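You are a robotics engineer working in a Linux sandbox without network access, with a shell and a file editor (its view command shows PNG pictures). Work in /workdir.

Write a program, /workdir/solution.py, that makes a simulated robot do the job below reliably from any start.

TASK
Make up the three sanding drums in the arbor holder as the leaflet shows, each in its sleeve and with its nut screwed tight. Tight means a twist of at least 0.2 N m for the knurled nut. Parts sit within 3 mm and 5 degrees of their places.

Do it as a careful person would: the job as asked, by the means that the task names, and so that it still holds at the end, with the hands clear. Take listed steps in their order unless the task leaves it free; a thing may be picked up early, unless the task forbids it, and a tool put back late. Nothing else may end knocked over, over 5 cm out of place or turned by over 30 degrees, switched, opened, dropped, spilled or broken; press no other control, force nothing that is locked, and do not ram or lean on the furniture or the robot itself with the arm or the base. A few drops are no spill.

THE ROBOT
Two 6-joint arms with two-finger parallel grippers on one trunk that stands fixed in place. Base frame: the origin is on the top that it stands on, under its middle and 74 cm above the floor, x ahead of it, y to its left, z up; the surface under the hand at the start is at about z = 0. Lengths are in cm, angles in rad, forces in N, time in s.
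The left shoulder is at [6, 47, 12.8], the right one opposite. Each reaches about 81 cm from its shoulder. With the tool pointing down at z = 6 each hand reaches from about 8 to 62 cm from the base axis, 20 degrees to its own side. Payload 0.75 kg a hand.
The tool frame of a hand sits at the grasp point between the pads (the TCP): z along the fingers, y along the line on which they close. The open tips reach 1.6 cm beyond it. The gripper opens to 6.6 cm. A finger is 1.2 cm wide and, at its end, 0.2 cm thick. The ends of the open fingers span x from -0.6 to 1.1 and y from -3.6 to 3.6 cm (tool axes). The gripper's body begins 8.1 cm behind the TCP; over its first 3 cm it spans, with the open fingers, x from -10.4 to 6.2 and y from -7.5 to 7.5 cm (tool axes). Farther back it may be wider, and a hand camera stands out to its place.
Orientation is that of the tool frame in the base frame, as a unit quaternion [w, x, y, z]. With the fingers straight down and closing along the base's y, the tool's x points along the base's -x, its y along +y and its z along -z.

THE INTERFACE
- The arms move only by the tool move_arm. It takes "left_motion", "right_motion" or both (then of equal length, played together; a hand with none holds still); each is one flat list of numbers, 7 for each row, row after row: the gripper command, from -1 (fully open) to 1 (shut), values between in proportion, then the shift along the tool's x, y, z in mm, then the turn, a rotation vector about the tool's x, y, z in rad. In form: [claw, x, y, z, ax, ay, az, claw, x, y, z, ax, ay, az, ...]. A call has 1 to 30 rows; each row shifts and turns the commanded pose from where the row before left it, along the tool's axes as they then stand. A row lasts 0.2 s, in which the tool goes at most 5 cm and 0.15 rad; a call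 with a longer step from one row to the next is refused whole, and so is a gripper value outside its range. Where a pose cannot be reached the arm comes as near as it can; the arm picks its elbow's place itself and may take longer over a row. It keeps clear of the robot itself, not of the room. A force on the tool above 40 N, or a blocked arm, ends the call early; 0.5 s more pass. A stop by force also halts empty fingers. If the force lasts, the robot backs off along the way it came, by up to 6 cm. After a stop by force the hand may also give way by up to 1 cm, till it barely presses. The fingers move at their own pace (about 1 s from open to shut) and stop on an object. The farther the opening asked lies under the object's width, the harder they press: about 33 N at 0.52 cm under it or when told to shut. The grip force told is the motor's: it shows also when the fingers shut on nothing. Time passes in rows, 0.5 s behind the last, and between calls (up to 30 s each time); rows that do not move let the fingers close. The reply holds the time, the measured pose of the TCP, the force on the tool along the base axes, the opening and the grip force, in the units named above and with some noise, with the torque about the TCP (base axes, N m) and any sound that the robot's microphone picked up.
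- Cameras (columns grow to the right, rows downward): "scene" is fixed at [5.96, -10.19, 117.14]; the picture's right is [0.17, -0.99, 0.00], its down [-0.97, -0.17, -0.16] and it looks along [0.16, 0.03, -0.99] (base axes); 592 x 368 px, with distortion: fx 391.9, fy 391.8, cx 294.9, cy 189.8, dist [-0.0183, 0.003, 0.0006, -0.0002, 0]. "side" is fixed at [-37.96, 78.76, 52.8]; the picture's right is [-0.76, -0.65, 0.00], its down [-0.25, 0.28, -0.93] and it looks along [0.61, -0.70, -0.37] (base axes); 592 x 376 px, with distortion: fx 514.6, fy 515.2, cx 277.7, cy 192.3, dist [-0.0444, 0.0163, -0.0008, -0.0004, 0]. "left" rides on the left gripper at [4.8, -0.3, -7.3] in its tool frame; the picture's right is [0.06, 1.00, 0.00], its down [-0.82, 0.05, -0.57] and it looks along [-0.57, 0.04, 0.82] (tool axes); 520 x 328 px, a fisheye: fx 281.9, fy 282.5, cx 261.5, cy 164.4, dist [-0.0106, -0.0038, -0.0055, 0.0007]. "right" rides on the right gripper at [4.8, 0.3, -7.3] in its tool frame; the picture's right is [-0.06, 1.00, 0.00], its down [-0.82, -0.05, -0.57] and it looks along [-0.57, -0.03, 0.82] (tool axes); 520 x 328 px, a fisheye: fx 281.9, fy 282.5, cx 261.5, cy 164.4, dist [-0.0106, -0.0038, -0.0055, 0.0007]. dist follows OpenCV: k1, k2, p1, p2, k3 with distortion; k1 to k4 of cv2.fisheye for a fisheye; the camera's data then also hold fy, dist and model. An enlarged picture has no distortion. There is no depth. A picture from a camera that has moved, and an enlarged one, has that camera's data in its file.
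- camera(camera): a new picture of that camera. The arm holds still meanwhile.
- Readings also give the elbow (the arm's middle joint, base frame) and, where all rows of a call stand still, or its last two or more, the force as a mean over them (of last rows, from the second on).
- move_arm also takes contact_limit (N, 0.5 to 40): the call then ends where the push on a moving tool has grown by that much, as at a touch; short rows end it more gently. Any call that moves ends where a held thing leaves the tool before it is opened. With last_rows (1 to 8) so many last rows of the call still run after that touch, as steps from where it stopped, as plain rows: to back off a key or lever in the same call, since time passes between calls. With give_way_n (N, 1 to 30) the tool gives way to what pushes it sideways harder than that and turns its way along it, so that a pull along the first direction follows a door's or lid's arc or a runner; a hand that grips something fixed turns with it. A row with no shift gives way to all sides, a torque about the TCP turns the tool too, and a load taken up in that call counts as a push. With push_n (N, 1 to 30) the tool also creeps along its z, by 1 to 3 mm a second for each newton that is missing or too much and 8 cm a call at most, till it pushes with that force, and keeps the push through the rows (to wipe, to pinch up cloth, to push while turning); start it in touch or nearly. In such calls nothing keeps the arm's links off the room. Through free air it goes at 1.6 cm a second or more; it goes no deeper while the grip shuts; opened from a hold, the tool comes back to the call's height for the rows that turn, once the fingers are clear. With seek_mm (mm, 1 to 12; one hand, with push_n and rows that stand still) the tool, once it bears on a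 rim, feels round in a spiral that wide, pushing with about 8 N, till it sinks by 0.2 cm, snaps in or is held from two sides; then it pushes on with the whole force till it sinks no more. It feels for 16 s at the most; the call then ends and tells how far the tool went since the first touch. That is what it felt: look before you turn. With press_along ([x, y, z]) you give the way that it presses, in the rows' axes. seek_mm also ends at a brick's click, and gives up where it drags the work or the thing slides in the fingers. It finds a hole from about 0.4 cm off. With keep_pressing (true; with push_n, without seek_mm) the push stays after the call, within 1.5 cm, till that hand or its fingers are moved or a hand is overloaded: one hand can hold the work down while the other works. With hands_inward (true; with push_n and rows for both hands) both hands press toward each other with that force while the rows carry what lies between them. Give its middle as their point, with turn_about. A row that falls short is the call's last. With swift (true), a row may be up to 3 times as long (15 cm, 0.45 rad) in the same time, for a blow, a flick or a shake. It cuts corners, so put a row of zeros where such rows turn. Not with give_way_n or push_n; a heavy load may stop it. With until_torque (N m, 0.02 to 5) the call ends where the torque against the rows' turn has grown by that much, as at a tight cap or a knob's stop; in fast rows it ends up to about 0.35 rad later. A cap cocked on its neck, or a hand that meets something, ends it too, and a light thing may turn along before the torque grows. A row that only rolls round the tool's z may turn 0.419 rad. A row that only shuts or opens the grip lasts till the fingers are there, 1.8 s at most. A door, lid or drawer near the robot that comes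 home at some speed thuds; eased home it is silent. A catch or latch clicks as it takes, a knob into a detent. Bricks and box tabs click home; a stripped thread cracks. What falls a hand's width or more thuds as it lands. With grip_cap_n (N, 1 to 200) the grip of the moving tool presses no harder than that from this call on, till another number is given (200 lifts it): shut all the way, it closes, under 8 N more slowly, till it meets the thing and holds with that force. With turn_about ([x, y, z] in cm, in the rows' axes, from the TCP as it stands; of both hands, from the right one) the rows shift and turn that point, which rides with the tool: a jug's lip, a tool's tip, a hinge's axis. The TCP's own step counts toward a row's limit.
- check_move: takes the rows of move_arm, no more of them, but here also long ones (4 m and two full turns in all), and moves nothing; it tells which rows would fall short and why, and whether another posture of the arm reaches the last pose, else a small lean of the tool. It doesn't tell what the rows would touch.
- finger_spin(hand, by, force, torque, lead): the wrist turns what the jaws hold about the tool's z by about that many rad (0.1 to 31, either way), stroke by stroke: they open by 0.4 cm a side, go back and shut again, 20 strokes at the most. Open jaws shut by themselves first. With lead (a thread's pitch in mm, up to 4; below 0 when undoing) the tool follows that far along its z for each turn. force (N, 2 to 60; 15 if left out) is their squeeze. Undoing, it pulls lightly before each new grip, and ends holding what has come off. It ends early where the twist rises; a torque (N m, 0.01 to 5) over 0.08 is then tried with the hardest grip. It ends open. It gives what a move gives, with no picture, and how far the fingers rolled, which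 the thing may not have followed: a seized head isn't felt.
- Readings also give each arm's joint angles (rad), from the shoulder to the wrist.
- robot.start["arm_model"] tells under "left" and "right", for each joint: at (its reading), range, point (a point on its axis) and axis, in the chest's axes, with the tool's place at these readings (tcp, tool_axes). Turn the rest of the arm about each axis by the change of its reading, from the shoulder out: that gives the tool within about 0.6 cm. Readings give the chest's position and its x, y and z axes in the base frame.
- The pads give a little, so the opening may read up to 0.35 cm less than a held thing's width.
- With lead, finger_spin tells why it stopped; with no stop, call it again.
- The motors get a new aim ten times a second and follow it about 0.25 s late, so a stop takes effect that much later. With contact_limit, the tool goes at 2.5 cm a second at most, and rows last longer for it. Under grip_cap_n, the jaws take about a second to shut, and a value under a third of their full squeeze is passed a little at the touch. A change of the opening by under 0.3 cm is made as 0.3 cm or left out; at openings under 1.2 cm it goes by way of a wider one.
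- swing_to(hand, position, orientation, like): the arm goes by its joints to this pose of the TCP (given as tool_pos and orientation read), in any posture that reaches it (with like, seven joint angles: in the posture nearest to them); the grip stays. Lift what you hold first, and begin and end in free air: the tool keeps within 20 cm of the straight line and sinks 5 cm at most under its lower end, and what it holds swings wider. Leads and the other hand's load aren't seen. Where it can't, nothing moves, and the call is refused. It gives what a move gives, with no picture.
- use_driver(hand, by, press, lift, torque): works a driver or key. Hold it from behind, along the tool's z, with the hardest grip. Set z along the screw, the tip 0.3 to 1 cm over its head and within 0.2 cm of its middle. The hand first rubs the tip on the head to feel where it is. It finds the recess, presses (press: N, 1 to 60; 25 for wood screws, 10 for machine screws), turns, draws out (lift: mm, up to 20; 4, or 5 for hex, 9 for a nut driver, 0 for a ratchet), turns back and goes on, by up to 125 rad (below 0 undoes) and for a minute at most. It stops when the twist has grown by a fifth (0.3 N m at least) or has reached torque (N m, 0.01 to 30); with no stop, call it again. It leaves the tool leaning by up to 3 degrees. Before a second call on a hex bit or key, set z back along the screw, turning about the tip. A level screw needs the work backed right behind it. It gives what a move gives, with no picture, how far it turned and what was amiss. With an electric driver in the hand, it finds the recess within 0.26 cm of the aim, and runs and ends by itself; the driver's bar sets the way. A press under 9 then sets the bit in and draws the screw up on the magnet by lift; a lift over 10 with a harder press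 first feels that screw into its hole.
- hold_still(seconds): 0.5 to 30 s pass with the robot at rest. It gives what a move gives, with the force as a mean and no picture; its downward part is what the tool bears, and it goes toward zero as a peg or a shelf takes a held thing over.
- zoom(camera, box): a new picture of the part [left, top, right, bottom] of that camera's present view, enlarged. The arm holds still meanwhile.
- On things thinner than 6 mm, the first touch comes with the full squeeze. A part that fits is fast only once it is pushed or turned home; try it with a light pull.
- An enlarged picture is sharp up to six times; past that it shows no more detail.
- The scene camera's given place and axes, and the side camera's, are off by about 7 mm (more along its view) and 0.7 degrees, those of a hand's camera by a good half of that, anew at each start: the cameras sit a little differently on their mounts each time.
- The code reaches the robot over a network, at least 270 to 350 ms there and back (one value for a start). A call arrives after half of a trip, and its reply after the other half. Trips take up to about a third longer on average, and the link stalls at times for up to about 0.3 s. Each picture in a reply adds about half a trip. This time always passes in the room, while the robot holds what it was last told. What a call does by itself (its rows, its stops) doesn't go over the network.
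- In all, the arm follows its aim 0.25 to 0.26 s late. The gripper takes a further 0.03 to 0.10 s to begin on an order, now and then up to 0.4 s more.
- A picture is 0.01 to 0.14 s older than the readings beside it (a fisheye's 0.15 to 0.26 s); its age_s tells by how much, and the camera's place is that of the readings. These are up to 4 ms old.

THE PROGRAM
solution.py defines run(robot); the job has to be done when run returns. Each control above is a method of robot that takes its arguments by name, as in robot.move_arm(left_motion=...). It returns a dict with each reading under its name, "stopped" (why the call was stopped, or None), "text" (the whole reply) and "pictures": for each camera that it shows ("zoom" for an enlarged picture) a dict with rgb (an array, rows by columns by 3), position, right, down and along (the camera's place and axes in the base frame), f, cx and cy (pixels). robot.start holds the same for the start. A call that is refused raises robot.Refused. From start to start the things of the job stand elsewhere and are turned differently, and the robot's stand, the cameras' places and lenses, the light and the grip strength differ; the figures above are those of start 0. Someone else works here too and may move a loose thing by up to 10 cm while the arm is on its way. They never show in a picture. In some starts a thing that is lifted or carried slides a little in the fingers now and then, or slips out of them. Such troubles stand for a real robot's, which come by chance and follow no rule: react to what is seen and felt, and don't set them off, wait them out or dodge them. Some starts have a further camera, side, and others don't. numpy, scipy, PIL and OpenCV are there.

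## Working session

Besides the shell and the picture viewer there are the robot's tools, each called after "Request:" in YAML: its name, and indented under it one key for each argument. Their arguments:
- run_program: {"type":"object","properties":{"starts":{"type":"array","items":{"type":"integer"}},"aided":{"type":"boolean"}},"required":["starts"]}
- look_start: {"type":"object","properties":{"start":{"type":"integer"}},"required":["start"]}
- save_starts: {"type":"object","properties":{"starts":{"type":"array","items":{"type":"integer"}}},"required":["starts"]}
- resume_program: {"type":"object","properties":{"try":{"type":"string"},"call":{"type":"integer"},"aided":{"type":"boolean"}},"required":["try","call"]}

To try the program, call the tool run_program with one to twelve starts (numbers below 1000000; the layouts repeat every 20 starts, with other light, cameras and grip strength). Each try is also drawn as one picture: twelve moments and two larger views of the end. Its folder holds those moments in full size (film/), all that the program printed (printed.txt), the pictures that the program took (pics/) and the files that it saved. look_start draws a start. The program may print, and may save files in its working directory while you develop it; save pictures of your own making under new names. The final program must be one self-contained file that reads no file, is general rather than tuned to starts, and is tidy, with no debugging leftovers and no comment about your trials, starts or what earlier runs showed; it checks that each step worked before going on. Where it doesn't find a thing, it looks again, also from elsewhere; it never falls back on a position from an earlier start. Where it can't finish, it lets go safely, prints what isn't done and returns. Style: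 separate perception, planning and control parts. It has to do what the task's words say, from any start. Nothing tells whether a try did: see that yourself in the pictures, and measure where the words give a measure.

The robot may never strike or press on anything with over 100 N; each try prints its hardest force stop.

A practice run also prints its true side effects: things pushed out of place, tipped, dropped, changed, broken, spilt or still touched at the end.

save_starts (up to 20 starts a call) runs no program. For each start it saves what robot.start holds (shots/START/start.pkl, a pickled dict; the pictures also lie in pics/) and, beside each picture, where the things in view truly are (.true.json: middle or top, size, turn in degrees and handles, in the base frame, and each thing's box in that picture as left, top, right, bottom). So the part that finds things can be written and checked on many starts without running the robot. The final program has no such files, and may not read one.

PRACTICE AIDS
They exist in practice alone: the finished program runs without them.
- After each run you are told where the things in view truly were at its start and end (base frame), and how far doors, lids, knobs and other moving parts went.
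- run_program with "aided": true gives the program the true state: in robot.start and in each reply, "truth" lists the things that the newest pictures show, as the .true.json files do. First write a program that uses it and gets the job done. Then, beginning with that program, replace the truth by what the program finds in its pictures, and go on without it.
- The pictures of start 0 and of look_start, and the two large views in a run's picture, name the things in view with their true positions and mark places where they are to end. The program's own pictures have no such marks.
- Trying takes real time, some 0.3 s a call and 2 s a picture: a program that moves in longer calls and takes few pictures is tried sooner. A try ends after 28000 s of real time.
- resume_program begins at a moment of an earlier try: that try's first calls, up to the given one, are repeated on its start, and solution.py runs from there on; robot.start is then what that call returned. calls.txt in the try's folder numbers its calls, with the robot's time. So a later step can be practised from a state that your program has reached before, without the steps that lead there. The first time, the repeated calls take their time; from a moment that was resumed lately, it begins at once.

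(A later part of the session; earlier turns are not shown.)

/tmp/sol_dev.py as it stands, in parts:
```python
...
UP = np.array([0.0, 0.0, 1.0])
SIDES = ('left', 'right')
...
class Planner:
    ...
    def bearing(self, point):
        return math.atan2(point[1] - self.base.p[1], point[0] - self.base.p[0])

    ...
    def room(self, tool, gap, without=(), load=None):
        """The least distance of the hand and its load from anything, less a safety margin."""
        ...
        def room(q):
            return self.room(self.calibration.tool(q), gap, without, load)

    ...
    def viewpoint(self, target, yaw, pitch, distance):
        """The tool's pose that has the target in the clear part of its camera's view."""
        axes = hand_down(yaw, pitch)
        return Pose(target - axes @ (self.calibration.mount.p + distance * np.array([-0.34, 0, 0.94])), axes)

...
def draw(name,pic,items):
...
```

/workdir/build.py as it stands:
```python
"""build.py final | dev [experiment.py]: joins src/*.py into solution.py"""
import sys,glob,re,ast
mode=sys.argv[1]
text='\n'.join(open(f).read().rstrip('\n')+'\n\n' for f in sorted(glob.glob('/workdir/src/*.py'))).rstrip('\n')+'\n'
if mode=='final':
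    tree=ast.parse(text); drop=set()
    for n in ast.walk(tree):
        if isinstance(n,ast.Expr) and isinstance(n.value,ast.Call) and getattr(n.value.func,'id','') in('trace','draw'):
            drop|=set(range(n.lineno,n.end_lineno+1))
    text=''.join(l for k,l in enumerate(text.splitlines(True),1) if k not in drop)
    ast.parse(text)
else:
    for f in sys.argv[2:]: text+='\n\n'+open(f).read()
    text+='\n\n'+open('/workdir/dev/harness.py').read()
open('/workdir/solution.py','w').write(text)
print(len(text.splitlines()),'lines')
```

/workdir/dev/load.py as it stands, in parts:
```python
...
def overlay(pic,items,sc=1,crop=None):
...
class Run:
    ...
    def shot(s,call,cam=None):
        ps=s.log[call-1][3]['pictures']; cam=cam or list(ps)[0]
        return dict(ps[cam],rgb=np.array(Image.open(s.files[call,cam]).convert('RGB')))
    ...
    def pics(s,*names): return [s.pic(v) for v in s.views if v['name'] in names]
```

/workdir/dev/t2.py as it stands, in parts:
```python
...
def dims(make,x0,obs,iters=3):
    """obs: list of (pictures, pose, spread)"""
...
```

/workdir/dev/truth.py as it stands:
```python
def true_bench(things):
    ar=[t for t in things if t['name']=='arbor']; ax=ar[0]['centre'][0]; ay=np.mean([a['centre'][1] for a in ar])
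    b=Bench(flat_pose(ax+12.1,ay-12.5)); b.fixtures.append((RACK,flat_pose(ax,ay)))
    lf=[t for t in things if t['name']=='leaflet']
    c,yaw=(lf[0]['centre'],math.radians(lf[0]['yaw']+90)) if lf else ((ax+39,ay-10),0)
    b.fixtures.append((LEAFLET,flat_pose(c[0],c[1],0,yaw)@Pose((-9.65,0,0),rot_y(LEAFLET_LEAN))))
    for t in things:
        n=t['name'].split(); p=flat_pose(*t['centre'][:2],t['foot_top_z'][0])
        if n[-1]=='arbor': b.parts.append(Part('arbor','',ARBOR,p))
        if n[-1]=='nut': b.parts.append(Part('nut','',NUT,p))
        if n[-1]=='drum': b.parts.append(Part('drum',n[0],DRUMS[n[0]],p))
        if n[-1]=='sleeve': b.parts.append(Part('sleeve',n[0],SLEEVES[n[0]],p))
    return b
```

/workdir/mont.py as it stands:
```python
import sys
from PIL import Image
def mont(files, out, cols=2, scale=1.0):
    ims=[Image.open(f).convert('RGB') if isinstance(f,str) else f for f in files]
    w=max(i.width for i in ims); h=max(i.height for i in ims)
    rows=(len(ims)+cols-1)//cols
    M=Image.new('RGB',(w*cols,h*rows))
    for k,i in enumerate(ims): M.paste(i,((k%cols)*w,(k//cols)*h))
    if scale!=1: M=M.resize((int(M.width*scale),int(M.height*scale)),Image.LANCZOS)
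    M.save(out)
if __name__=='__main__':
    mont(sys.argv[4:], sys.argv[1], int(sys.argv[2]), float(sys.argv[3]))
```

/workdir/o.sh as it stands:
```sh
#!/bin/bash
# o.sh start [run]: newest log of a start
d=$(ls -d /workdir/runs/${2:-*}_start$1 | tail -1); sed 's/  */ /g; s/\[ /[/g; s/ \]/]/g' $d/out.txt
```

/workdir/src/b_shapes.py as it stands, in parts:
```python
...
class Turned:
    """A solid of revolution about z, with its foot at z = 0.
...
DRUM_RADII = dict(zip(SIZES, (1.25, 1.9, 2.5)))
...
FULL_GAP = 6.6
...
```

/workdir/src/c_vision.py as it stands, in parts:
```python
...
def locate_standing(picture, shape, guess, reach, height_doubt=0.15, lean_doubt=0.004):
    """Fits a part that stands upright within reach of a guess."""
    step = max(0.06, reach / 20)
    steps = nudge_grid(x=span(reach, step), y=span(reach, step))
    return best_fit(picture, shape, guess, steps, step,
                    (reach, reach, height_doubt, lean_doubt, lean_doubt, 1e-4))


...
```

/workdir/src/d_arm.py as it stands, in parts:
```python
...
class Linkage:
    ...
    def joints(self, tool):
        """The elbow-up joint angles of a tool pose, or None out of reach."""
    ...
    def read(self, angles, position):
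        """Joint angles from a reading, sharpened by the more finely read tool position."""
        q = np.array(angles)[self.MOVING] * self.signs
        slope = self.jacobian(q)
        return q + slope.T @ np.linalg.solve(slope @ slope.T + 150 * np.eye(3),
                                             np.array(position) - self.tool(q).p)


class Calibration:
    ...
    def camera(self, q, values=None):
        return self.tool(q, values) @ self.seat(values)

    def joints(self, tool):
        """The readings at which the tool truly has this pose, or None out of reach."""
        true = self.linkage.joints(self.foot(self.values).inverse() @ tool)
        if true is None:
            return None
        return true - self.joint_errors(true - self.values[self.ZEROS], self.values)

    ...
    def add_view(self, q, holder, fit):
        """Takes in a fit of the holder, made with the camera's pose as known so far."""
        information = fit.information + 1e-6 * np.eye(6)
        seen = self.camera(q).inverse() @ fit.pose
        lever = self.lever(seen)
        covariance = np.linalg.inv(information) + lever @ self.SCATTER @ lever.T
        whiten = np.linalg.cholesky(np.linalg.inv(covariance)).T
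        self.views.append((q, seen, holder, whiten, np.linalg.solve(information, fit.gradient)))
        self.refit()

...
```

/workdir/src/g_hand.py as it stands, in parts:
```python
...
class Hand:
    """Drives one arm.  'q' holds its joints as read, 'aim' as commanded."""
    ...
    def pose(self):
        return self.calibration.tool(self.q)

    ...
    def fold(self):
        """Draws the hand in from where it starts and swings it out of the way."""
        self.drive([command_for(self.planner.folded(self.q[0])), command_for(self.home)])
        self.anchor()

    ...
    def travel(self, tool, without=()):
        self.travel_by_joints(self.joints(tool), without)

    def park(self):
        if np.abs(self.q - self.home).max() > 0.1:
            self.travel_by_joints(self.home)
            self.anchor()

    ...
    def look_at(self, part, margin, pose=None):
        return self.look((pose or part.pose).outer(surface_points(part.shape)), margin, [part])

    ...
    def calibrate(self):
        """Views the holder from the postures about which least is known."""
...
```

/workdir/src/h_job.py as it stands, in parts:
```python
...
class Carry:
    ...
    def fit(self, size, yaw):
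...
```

```bash
cd /workdir; ./o.sh 1 | sed -n '/=====/,$p' | head -120
```

```text
[49 116s] ===== arbor small left 0.350 None
[52 124s] sight arbor <[25.59 17.04 0.36] tilt 0.1 yaw -0> moved [0.09 0.04 -0.04] 411 463
[53 126s] settle 1 [-0.59 -1.22 2.33]
[54 126s] sight arbor <[25.58 17.02 0.38] tilt 0.1 yaw -0> moved [-0.02 -0.02 0.03] 372 416
[60 135s] settle 5 [-0.16 -0.29 -0.14]
[61 137s] gap 0.670 width 0.800
[63 139s] hold arbor [0.47 -0.4 1.25 0.05 -0.19 0.] 276 290 gap 0.670
[63 139s] turn -1.500 0.825 0.306
[65 143s] hold arbor [-0.02 -0.08 -0.04 -0.09 0.07 0.] 271 291 gap 0.670
[65 143s] turn -1.500 1.204 0.467
[66 143s] holder 0.068 [0.3 -0.13 0.09 0.01 0.02 -0.05] 86 86
[67 146s] settle 1 [-0.25 0.52 0.48]
[68 147s] lower [0.02 0.23 7.83] F [0.7 -1.3 1.6]
[69 148s] lower [0.37 0.03 5.02] F [1.1 0. 1.1]
[70 149s] lower [-0.06 0.7 1.53] F [0.4 -1.2 0.6]
[71 150s] lower [1.24 0.74 0.34] F [1.1 0.2 1.5]
[72 152s] lower [-0.13 0.07 -3.21] F [0.4 -0.5 1.2]
[73 153s] lower [-0.11 -0.49 -5.31] F [0.7 0. 1.1]
[74 154s] lower [0.3 -0.44 -12.26] F [0.4 -0.3 1.6]
[75 155s] lower [-0.09 -0.54 -21.51] F [1.6 0.9 1.1]
[76 156s] lower [0. -0.49 -22.76] F [-0.1 2.5 4.9]
[77 157s] lower [0.07 -0.78 -22.77] F [-1.7 4.7 9.]
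[78 158s] lower [0.71 -1.54 -22.65] F [-3.8 5.4 12.1]
[78 158s] left 0.135
[83 164s] seated small arbor [0.43 0.09 0.62 0.08 0.02 0.] 356 402
[83 164s] ===== arbor large right 0.350 None
[88 180s] sight arbor <[25.44 6.02 0.31] tilt 0.2 yaw -0> moved [-0.06 0.02 -0.09] 419 450
[90 183s] settle 2 [-0.25 0.15 -1.69]
[91 183s] sight arbor <[25.45 6.04 0.3] tilt 0.2 yaw 0> moved [0.02 0.02 -0.01] 429 454
[93 188s] settle 1 [-0.39 -0.64 0.96]
[94 190s] gap 0.670 width 0.800
[96 192s] hold arbor [-0.35 0.38 0.86 -0.08 -0.08 -0.] 289 295 gap 0.670
[96 192s] turn 25.500 0.788 0.390
[98 197s] hold arbor [0.07 0.07 0.07 0.04 -0.15 0.] 280 296 gap 0.670
[98 197s] turn 24.000 1.123 0.591
[99 197s] holder 0.068 [-0.35 -0.19 -0.21 -0.02 0.01 0.] 178 178
[100 200s] settle 1 [-0.51 0.85 1.63]
[101 201s] lower [-0.55 -1.05 4.04] F [0.1 0.3 1.2]
[102 202s] lower [-0.37 -0.72 0.59] F [0.8 0.8 1.9]
[103 203s] lower [0.58 -0.74 -0.72] F [0.3 0.3 2.8]
[104 204s] lower [-0.12 0.19 -3.06] F [0. 0.5 0.5]
[105 205s] lower [-0.55 0.14 -5.09] F [0.5 1.7 2.2]
[106 206s] lower [-0.67 0.03 -13.62] F [1.3 0.9 1.2]
[107 208s] lower [-0.66 0.23 -21.93] F [1.8 0.3 0.4]
[108 209s] lower [-0.68 0.14 -23.41] F [-1.8 -0.8 5.4]
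[109 210s] lower [-0.1 0.97 -23.47] F [-2.5 -1.3 9.7]
[109 210s] left 0.053
[114 216s] seated large arbor [0.1 0.85 0.38 -0.04 0.05 0.] 383 430
[114 216s] ===== arbor medium left 0.350 None
[119 228s] sight arbor <[25.55 11.5 0.34] tilt 0.1 yaw 0> moved [0.05 -0. -0.06] 417 462
[120 230s] settle 1 [-0.53 0.53 2.41]
[121 230s] sight arbor <[25.56 11.52 0.36] tilt 0.1 yaw -0> moved [0.01 0.03 0.02] 381 422
[126 238s] settle 4 [-0.08 0.41 -0.82]
[127 239s] gap 0.670 width 0.800
[129 242s] hold arbor [0.5 -0.5 1.06 -0.09 -0.26 0.] 274 293 gap 0.670
[129 242s] turn 18.000 0.736 0.339
[131 245s] hold arbor [-0.01 0.02 -0.03 0.01 0.01 -0.] 270 293 gap 0.670
[131 245s] turn 18.000 1.039 0.502
[132 245s] holder 0.069 [-0.28 0.2 -0.29 0.07 0.03 0.03] 149 156
[133 248s] settle 1 [0.24 0.77 -0.39]
[134 250s] lower [-1.18 1.15 3.23] F [1.4 -0.4 1.2]
[135 251s] lower [-0.56 0.6 -0.86] F [1.4 -1.6 2.6]
[136 252s] lower [-0.3 0.29 -4.27] F [1.5 0.2 1.9]
[137 253s] lower [-0.07 0.28 -14.79] F [1.3 -2. 0.1]
[138 254s] lower [-0.29 0.27 -17.21] F [1.4 -1.2 1.6]
[139 255s] lower [-0.01 -0.04 -20.] F [3. -1.7 1.3]
[140 256s] lower [-0.24 0.29 -22.47] F [1.2 -1.1 1.8]
[141 257s] lower [-0.21 0.09 -23.41] F [0.7 0. 6.3]
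[142 258s] lower [-0.08 -0.21 -23.41] F [-2.1 3.9 8.8]
[143 259s] lower [0.23 -0.41 -23.35] F [-1.9 1.2 12.7]
[143 259s] left 0.065
[148 265s] seated medium arbor [0.27 -0.01 0.06 0.03 0.08 0.] 369 412
[148 265s] ===== drum medium left 0.200 None
[151 271s] sight medium drum <[40.44 26.44 0.03] tilt 0.4 yaw -0> moved [0.04 0.04 0.03] 227 352
[153 274s] settle 2 [0.32 0.6 -0.36]
[154 274s] sight medium drum <[40.44 26.45 0.04] tilt 0.7 yaw -0> moved [-0. 0.01 0.02] 199 353
[156 278s] settle 1 [-0.44 -0.23 -0.33]
[157 280s] gap 3.420 width 3.800
[159 282s] hold medium drum [6.37 -0.09 -1.84 0.4 -4.23 0.] 120 283 gap 3.420
[161 287s] hold medium drum [0.12 0.01 -0.04 0. -0.08 0.] 121 283 gap 3.420
[162 287s] holder 0.067 [-0.08 0. 0.05 0. -0.01 -0.06] 62 62
[164 291s] settle 2 [-0.02 0.12 -1.33]
[165 292s] lower [0.29 -0.66 9.07] F [5.6 -8.6 1.4]
[166 293s] lower [0.32 -0.59 7.07] F [6. -8.8 1.1]
[167 294s] lower [0.04 -0.51 4.88] F [6.1 -9.9 1.6]
[168 296s] lower [-0.17 0.9 -1.44] F [5. -7.3 1.1]
[169 297s] lower [1.05 0.19 -1.37] F [3.3 -4.5 3.4]
[170 298s] lower [0.84 0.36 -1.43] F [3.6 -5.8 6.2]
[171 299s] lower [1.39 -0.48 -1.39] F [4.2 -7.2 6.3]
[172 300s] lower [1.45 -0.58 -1.37] F [4.9 -6.2 6.]
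[173 301s] lower [1.35 -0.42 -1.41] F [4.2 -6.4 6.]
[174 302s] lower [1.19 -0.22 -1.47] F [3.5 -5.7 4.8]
[175 303s] lower [-0.2 1.57 -1.58] F [-5. 7.8 -3.2]
[176 304s] lower [0.58 -0.05 -1.14] F [-5.5 8.3 -2.1]
[177 306s] lower [-0.26 -1.37 -1.5] F [-4.1 6.4 1.5]
[178 306s] lower [0.43 -1. -1.51] F [-4. 7.9 1.3]
[179 308s] lower [1.45 -2.57 -1.35] F [3.5 -4. 9.3]
[180 309s] lower [1.62 -3.04 -1.31] F [3.5 -5.3 7.6]
[181 310s] lower [1.79 -3.25 -1.28] F [2.6 -3. 5.5]
[182 311s] lower [1.92 -3.34 -1.24] F [3.3 -5. 5.7]
[183 312s] lower [1.92 -3.25 -1.31] F [4.5 -4.5 5.9]
[184 313s] lower [2.15 -3.39 -1.18] F [2.3 -3.1 2.2]
[185 314s] lower [0.09 -1.03 -1.61] F [-3.9 4.7 -1.9]
[186 315s] lower [-0.64 -0.52 -1.51] F [-4.6 7.8 -2.3]
[187 316s] lower [-0.3 -1.49 -1.5] F [-4. 5.4 0.]
[188 317s] lower [0.62 -2.21 -1.48] F [0.7 -1.7 6.]
[189 318s] lower [1.01 -2.87 -1.27] F [0.3 -1.6 6.9]
[190 319s] lower [0.95 -2.82 -1.25] F [3.3 -4.3 8.5]
[191 320s] lower [1.01 -3.01 -1.25] F [2.7 -4.5 7.8]
[192 321s] lower [1.07 -3.01 -1.24] F [2.9 -4.9 8.6]
[193 322s] lower [1.22 -3.09 -1.24] F [1.7 -2.5 5.1]
[194 324s] lower [-0.46 -0.45 -1.55] F [-5.9 7.4 -3.1]
[195 325s] lower [0.63 0.69 -1.48] F [-5.9 7.6 -2.6]
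[196 326s] lower [1.02 -0.67 -1.46] F [-5.4 7.4 -0.5]
[197 327s] lower [2.03 -1.81 -1.68] F [3.9 -4.6 10.8]
[197 327s] left 6.332
[201 330s] hold medium drum [-0.08 -0.01 0.13 -0.05 0.02 0.] 118 282 gap 3.420
[202 330s] holder 0.067 [0. -0. 0.15 0. -0.01 -0.1] 61 61
[202 330s] Traceback (most recent call last):
 File "solution.py", line 1468, in run
```

```bash
cd /workdir; python3 mont.py /tmp/a.png 3 1 runs/013_start1/v15[14]*sight.jpg runs/013_start1/v159*hold.jpg runs/013_start1/v161*hold.jpg runs/013_start1/v162*holder.jpg runs/013_start1/v148*seated.jpg
```

```text
(no output)
```

View /tmp/a.png

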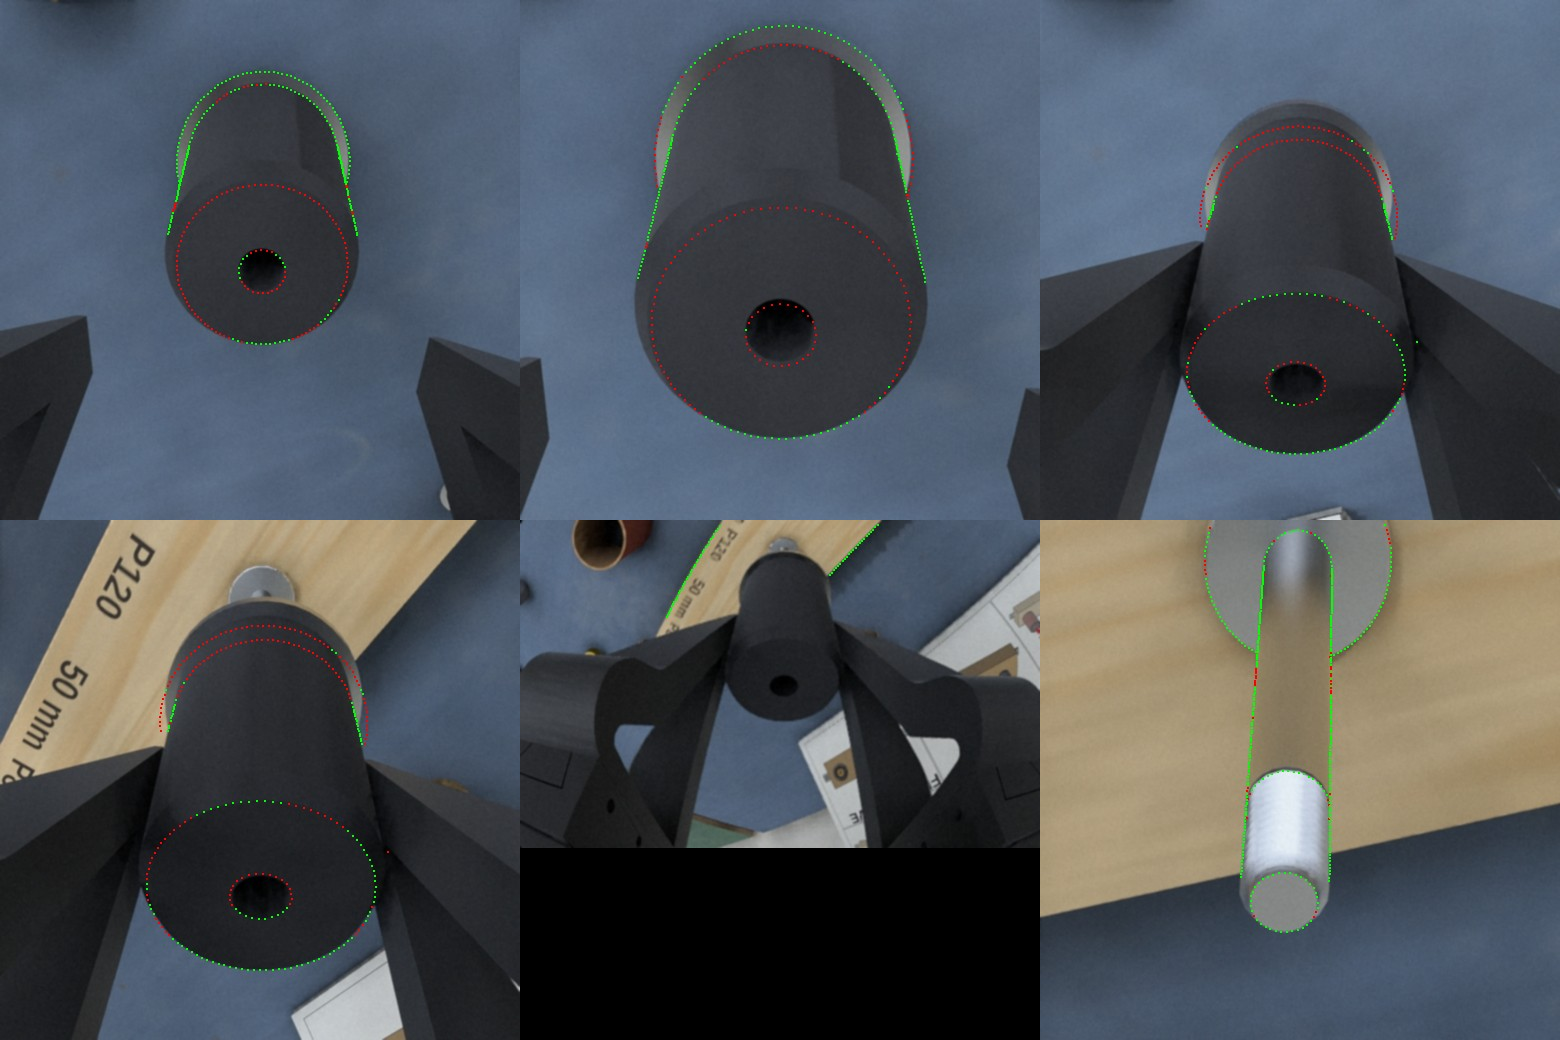

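```bash
cd /workdir; python3 - <<'E'
s=open('src/d_arm.py').read()
s=s.replace("""        information = fit.information + 1e-6 * np.eye(6)
""","""        information = fit.information + 0.01 * np.eye(6)
""").replace("""        whiten = np.linalg.cholesky(np.linalg.inv(covariance)).T
""","""        variances, directions = np.linalg.eigh(covariance)
        whiten = (directions / np.sqrt(np.maximum(variances, 1e-9))).T
""")
open('src/d_arm.py','w').write(s)
E
cat > dev/x5.py <<'E'
def run(robot):
    bench=true_bench(robot.start['truth'])
    hands={s:Hand(robot,s,bench) for s in SIDES}
    for h in hands.values(): h.fold()
    b=true_bench(robot.camera(camera='scene')['truth']); bench.parts,bench.fixtures=b.parts,b.fixtures
    for h in hands.values():
        h.calibrate()
        for part in bench.parts:
            if part.kind=='arbor' or (part.pose.p[1]>0)!=(h.side=='left'): continue
            mid=part.pose.p+UP*part.shape.height/2
            for pitch,dist in ((0.0,17),(0.45,16),(0.8,17)):
                for off in (0,.5,-.5,1,-1):
                    T=h.planner.viewpoint(mid,h.planner.bearing(mid)+off,pitch,dist)
                    if h.planner.joints(T) is not None and h.planner.room(T,FULL_GAP)>.7:
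                        h.travel(T); draw(str(part),h.look_at(part,.6),[(part.shape,part.pose)]); break
        h.park()
E
python3 build.py dev dev/truth.py dev/x5.py
```

```text
1462 lines
```

Request:
run_program:
  starts: [4,9]
  aided: true

```text
start 4: the program ran to its end; ended at 273 s after 141 calls; force stops 0; side effects: none; picture: runs/014_start4/film.png
truly, at the start (base frame, cm): arbor middle [25.5, 22.0, 5.0], turned -90.0 degrees; small rubber drum middle [23.8, 36.7, 2.7], turned -50.0 degrees; small sanding sleeve middle [48.9, -4.1, 2.5], turned -2.0 degrees; arbor middle [25.5, 16.5, 5.0], turned -73.0 degrees; medium rubber drum middle [46.7, 4.2, 2.7], turned -170.0 degrees; medium sanding sleeve middle [44.2, -25.9, 2.5], turned -111.0 degrees; arbor middle [25.5, 11.0, 5.0], turned -56.0 degrees; large rubber drum middle [38.7, 33.3, 2.7], turned 20.0 degrees; large sanding sleeve middle [35.6, -27.7, 2.5], turned 173.0 degrees; knurled nut middle [29.2, -27.7, 0.7], turned -163.0 degrees; knurled nut middle [23.1, 3.3, 0.7], turned 97.0 degrees; knurled nut middle [18.7, -13.0, 0.7], turned -55.0 degrees; leaflet middle [64.1, 3.0, 13.3], turned -92.0 degrees
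truly, at the end (base frame, cm): arbor middle [25.5, 22.0, 5.0], turned -90.0 degrees; small rubber drum middle [23.8, 36.7, 2.7], turned -50.0 degrees; small sanding sleeve middle [48.9, -4.1, 2.5], turned -2.0 degrees; arbor middle [25.5, 16.5, 5.0], turned -73.0 degrees; medium rubber drum middle [46.7, 4.2, 2.7], turned -170.0 degrees; medium sanding sleeve middle [44.2, -25.9, 2.5], turned -111.0 degrees; arbor middle [25.5, 11.0, 5.0], turned -56.0 degrees; large rubber drum middle [38.7, 33.3, 2.7], turned 20.0 degrees; large sanding sleeve middle [35.6, -27.7, 2.5], turned 173.0 degrees; knurled nut middle [29.2, -27.7, 0.7], turned -163.0 degrees; knurled nut middle [23.1, 3.3, 0.7], turned 97.0 degrees; knurled nut middle [18.7, -13.0, 0.7], turned -55.0 degrees; locker door middle [32.0, -86.2, 3.7], turned -93.0 degrees; locker door middle [13.0, -86.2, 3.7], turned -88.0 degrees

start 9: the program ran to its end; ended at 214 s after 105 calls; force stops 0; side effects: none; picture: runs/014_start9/film.png
truly, at the start (base frame, cm): arbor middle [20.5, 27.0, 5.0], turned -90.0 degrees; small rubber drum middle [42.5, 32.6, 2.7], turned 113.0 degrees; small sanding sleeve middle [27.3, -13.0, 2.5], turned 18.0 degrees; arbor middle [20.5, 21.5, 5.0], turned -73.0 degrees; medium rubber drum middle [25.6, 39.3, 2.7], turned 72.0 degrees; medium sanding sleeve middle [33.3, -31.7, 2.5], turned -51.0 degrees; arbor middle [20.5, 16.0, 5.0], turned -56.0 degrees; large rubber drum middle [44.4, 6.5, 2.7], turned 151.0 degrees; large sanding sleeve middle [36.1, -18.8, 2.5], turned 154.0 degrees; knurled nut middle [24.2, -22.3, 0.7], turned 41.0 degrees; knurled nut middle [16.0, -12.1, 0.7], turned -99.0 degrees; knurled nut middle [20.2,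 9.8, 0.7], turned 16.0 degrees; leaflet middle [60.4, 7.2, 13.3], turned -87.0 degrees
truly, at the end (base frame, cm): arbor middle [20.5, 27.0, 5.0], turned -90.0 degrees; small rubber drum middle [42.5, 32.6, 2.7], turned 113.0 degrees; small sanding sleeve middle [27.3, -13.0, 2.5], turned 18.0 degrees; arbor middle [20.5, 21.5, 5.0], turned -73.0 degrees; medium rubber drum middle [25.6, 39.3, 2.7], turned 72.0 degrees; medium sanding sleeve middle [33.3, -31.7, 2.5], turned -51.0 degrees; arbor middle [20.5, 16.0, 5.0], turned -56.0 degrees; large rubber drum middle [44.4, 6.5, 2.7], turned 151.0 degrees; large sanding sleeve middle [36.1, -18.8, 2.5], turned 154.0 degrees; knurled nut middle [24.2, -22.3, 0.7], turned 41.0 degrees; knurled nut middle [16.0, -12.1, 0.7], turned -99.0 degrees; knurled nut middle [20.2, 9.8, 0.7], turned 16.0 degrees; locker door middle [27.0, -81.2, 3.7], turned -93.0 degrees; locker door middle [8.0, -81.2, 3.7], turned -88.0 degrees; stile middle [43.0, -90.9, 0.9], turned 1.0 degrees
```

```bash
cd /workdir; ./o.sh 4 | tail -3; ./o.sh 9 | tail -3; ls runs/014_start4 runs/014_start9 | grep -v holder | tr '\n' ' '; cd dev; python3 -c "
from load import *
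r=Run('014_start9')
vs=[v for v in r.views if v['name']!='holder']
mont([Image.fromarray(r.shot(v['call'])['rgb']) for v in vs],'/tmp/a.png',6,.55)"
```

```text
[111 220s] holder 0.073 [0.06 -0.2 -0.12 -0.08 0.03 0.] 101 200
[111 220s] calibration right [-0.38 0.16 -0.24] [-0.19 0.53 0.27 0. -0.59 -0.25 -1.16 -0.8 3.95] [0.26 0.4 -0.29] sd [0.45 0.65 0.44]
[141 273s] END real 150.575 cpu 13.036
[73 159s] holder 0.070 [0.31 -0.49 -0.67 -0.07 -0.01 -0.18] 243 320
[73 159s] calibration right [-0.18 0.08 -0.13] [-0.11 0.51 0.75 0. -0.5 -0.03 -1.85 -0.79 -1.66] [-0.04 -0.48 0.43] sd [0.43 0.56 0.42]
[105 214s] END real 117.505 cpu 9.438
runs/014_start4: calls.txt film film.png log.pkl out.txt pics printed.txt solution.py v057_026_small_drum.jpg v059_027_small_drum.jpg v061_028_small_drum.jpg v063_029_medium_drum.jpg v065_030_medium_drum.jpg v067_031_large_drum.jpg v069_032_large_drum.jpg v071_033_large_drum.jpg v073_034_nut.jpg v075_035_nut.jpg v113_053_small_sleeve.jpg v115_054_small_sleeve.jpg v117_055_medium_sleeve.jpg v119_056_medium_sleeve.jpg v121_057_medium_sleeve.jpg v123_058_large_sleeve.jpg v125_059_large_sleeve.jpg v127_060_large_sleeve.jpg v129_061_nut.jpg v131_062_nut.jpg v133_063_nut.jpg v135_064_nut.jpg v137_065_nut.jpg v139_066_nut.jpg views.pkl  runs/014_start9: calls.txt film film.png log.pkl out.txt pics printed.txt solution.py v027_011_small_drum.jpg v029_012_small_drum.jpg v031_013_small_drum.jpg v033_014_medium_drum.jpg v035_015_medium_drum.jpg v037_016_medium_drum.jpg v039_017_large_drum.jpg v041_018_large_drum.jpg v043_019_large_drum.jpg v045_020_nut.jpg v047_021_nut.jpg v049_022_nut.jpg v075_034_small_sleeve.jpg v077_035_small_sleeve.jpg v079_036_small_sleeve.jpg v081_037_medium_sleeve.jpg v083_038_medium_sleeve.jpg v085_039_medium_sleeve.jpg v087_040_large_sleeve.jpg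 v089_041_large_sleeve.jpg v091_042_large_sleeve.jpg v093_043_nut.jpg v095_044_nut.jpg v097_045_nut.jpg v099_046_nut.jpg v101_047_nut.jpg v103_048_nut.jpg views.pkl 
```

View /tmp/a.png

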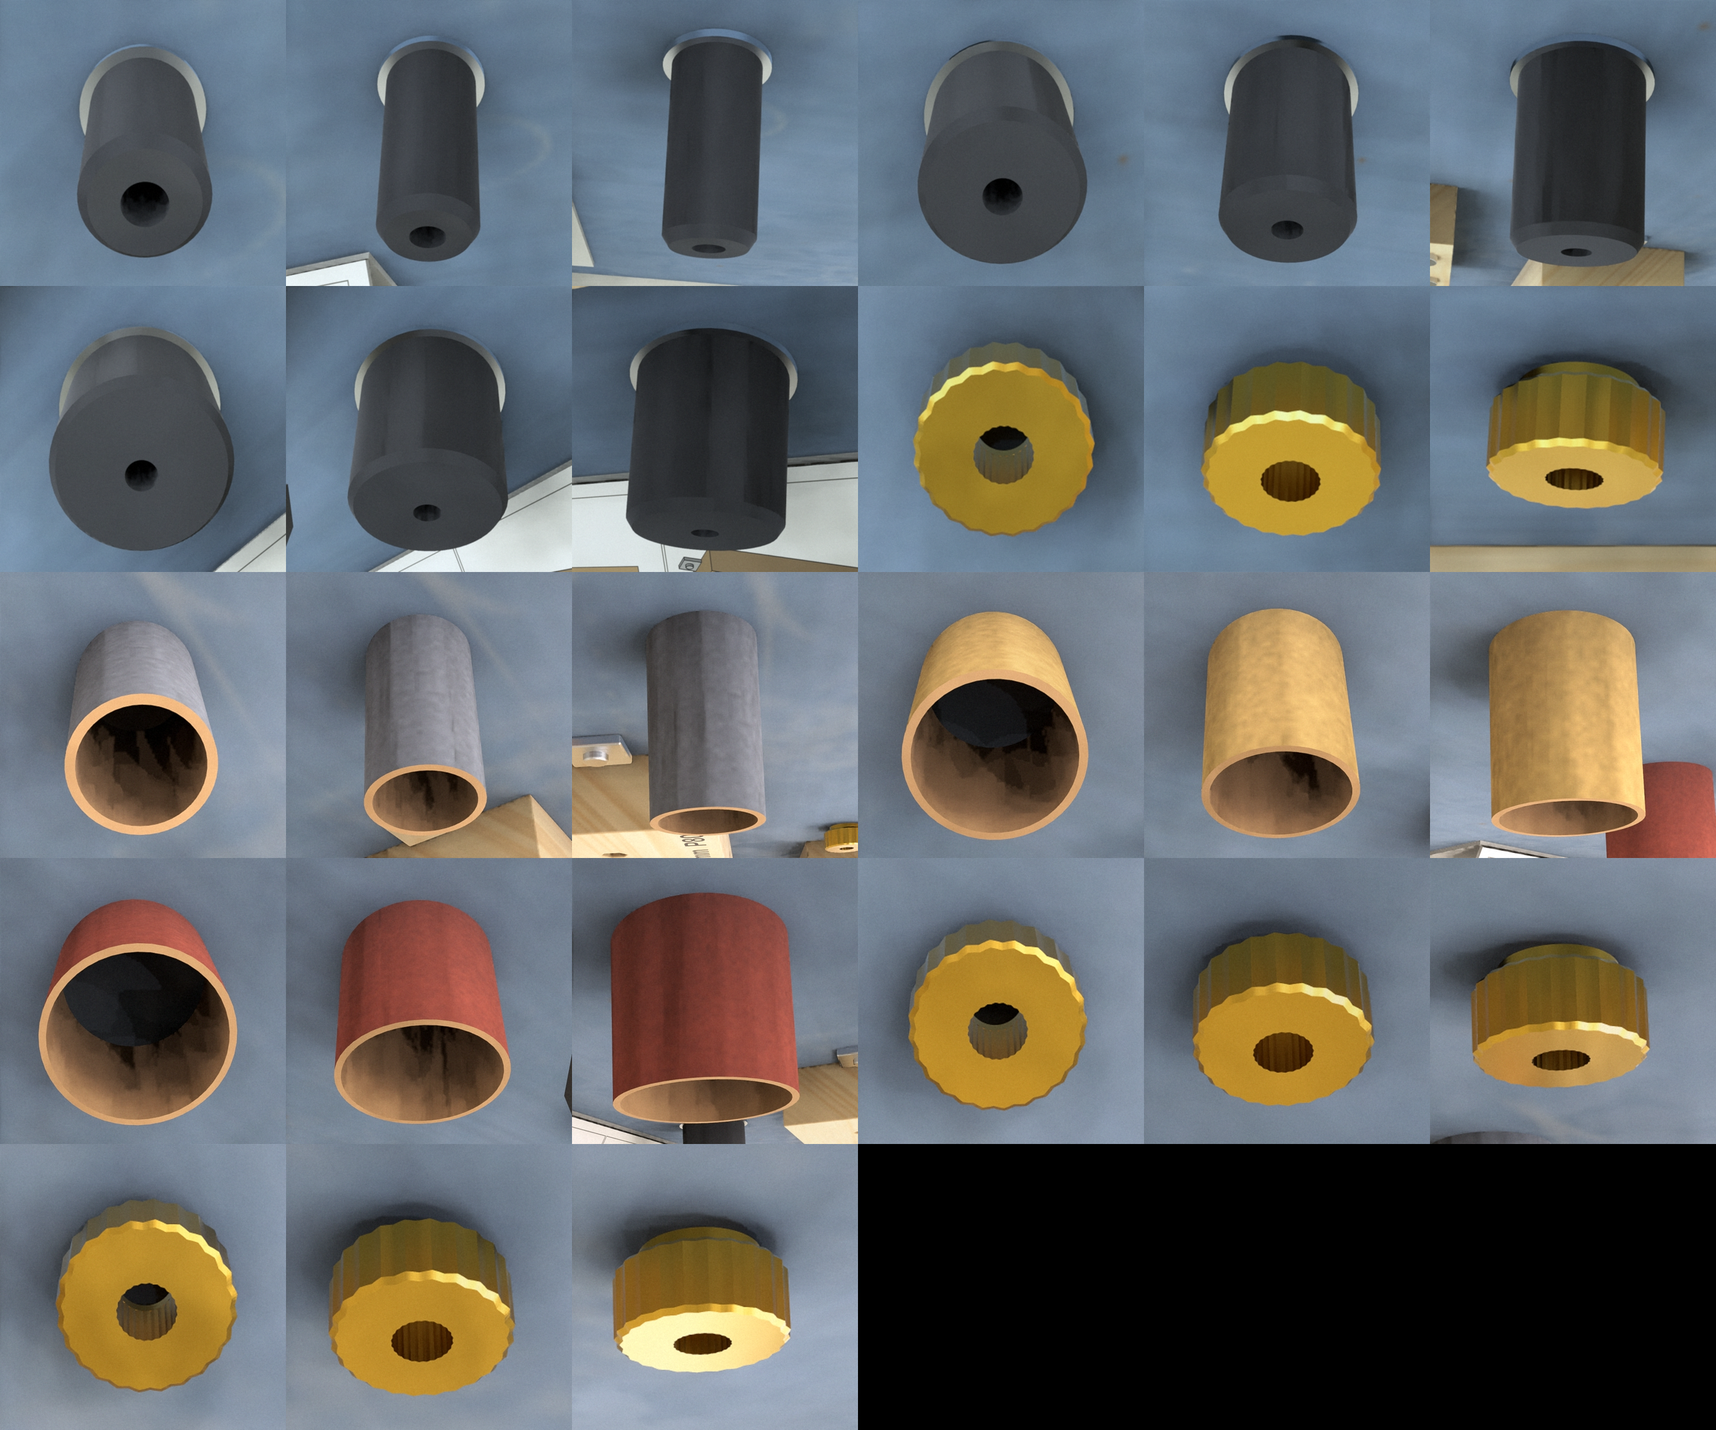

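```bash
cd /workdir/dev; sed -i '1,11d' t2.py; sed -i '1i from load import *' t2.py; sed -i '/^if __name__/,$d' t2.py; cat > t10.py <<'E'
from t2 import *
R=[Run('014_start9'),Run('014_start4')]; ims=[]
def obs(name,sh):
    out=[]
    for r in R:
        for p in r.pics(name):
            f=locate_standing(p,sh,p.items[0],.4,.05,.002); out.append(([p],f.pose,[.1,.1,.04,.003,.003,.001]))
    return out
for size,r0 in DRUM_RADII.items():
    mk=lambda x: Turned([(0,x[0]),(x[1],x[0]),(x[1],x[2]),(x[3],x[2]),(x[6],x[4])],x[5],[(x[1],x[0]),(x[1],x[2]),(x[3],x[2]),(x[6],x[4]),(x[6],x[5])],[(x[1],x[3],x[2])],.06)
    x0=[r0+.25,.3,r0,4.9,r0-.17,.45,5.3]; o=obs(size+' drum',mk(x0)); x,P=dims(mk,x0,o); print(size,x.round(3).tolist(),np.array([p.p[2] for p in P]))
    ims+=[overlay(o[k][0][0],[(mk(x),P[k])]) for k in (0,2)]
    mk=lambda x: Turned([(0,x[0]),(x[2],x[0])],x[1],[(0,x[0]),(x[2],x[0]),(x[2],x[1])],[(0,x[2],x[0])],.1)
    x0=[r0+.25,r0+.04,5]; o=obs(size+' sleeve',mk(x0)); x,P=dims(mk,x0,o); print('  sleeve',x.round(3).tolist(),np.array([p.p[2] for p in P]))
mk=lambda x: Turned([(0,x[5]),(x[3],x[5]),(x[3],x[4]),(x[2]-.07,x[4]),(x[2],x[0])],x[1],[(x[2],x[0]),(x[2],x[1]),(x[3],x[4]),(0,x[5])],[(x[3],x[2]-.1,x[4])],.04)
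x0=[1.24,.43,1.4,.35,1.28,.95]; o=obs('nut',mk(x0)); x,P=dims(mk,x0,o); print('nut',x.round(3).tolist(),np.array([p.p[2] for p in P]))
ims+=[overlay(o[k][0][0],[(mk(x),P[k])]) for k in (0,1,2)]
mont(ims,'/tmp/a.png',3,1)
E
python3 t10.py
```

```text
Traceback (most recent call last):
  File "/workdir/dev/t10.py", line 1, in <module>
    from t2 import *
  File "/workdir/dev/t2.py", line 2
    Z[tag]=(ps,C[h].tool(q))
IndentationError: unexpected indent
```

View /tmp/a.png

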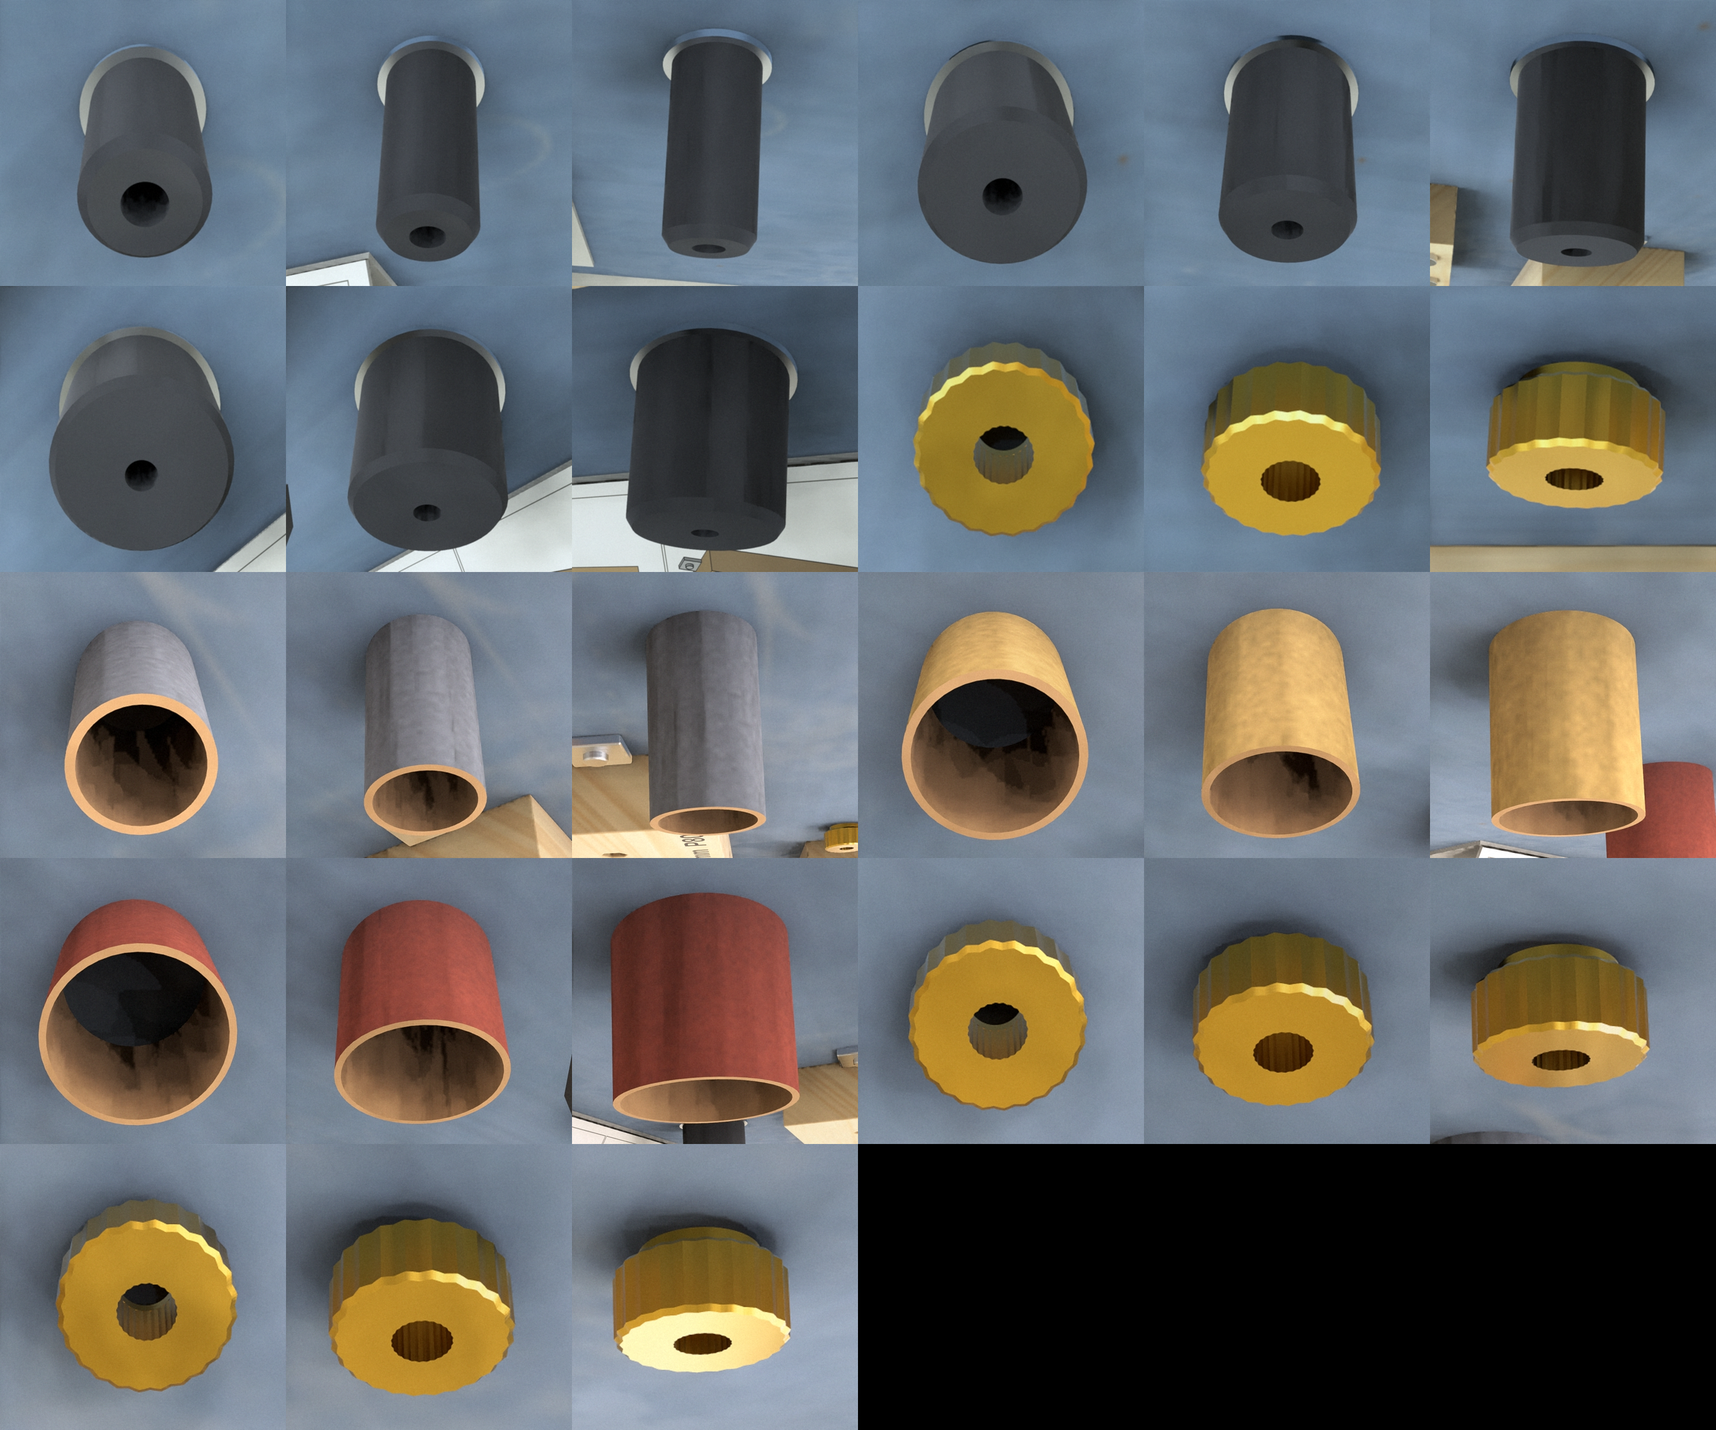

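```bash
cd /workdir/dev; sed -i '2d' t2.py; python3 t10.py
```

```text
small [1.493, 0.206, 1.25, 5.007, 1.051, 0.443, 5.311] [-0.07 -0.05 -0.05  0.    0.03  0.01]
  sleeve [1.496, 1.287, 5.015] [-0.09 -0.02  0.05 -0.07 -0.05]
medium [2.143, 0.212, 1.899, 5.007, 1.701, 0.442, 5.312] [-0.05 -0.05  0.01 -0.11 -0.03]
  sleeve [2.146, 1.937, 5.012] [-0.05 -0.03  0.07 -0.04 -0.07 -0.06]
large [2.734, 0.251, 2.491, 5.029, 2.294, 0.44, 5.334] [-0.13 -0.08 -0.11 -0.02  0.03  0.05]
  sleeve [2.746, 2.537, 5.012] [-0.05 -0.01  0.05 -0.07 -0.03 -0.04]
nut [1.228, 0.436, 1.403, 0.391, 1.323, 0.941] [-0.09 -0.08 -0.01 -0.06 -0.01  0.06 -0.08 -0.01  0.03 -0.04 -0.05 -0.15 -0.07 -0.05 -0.13 -0.16 -0.03]
```

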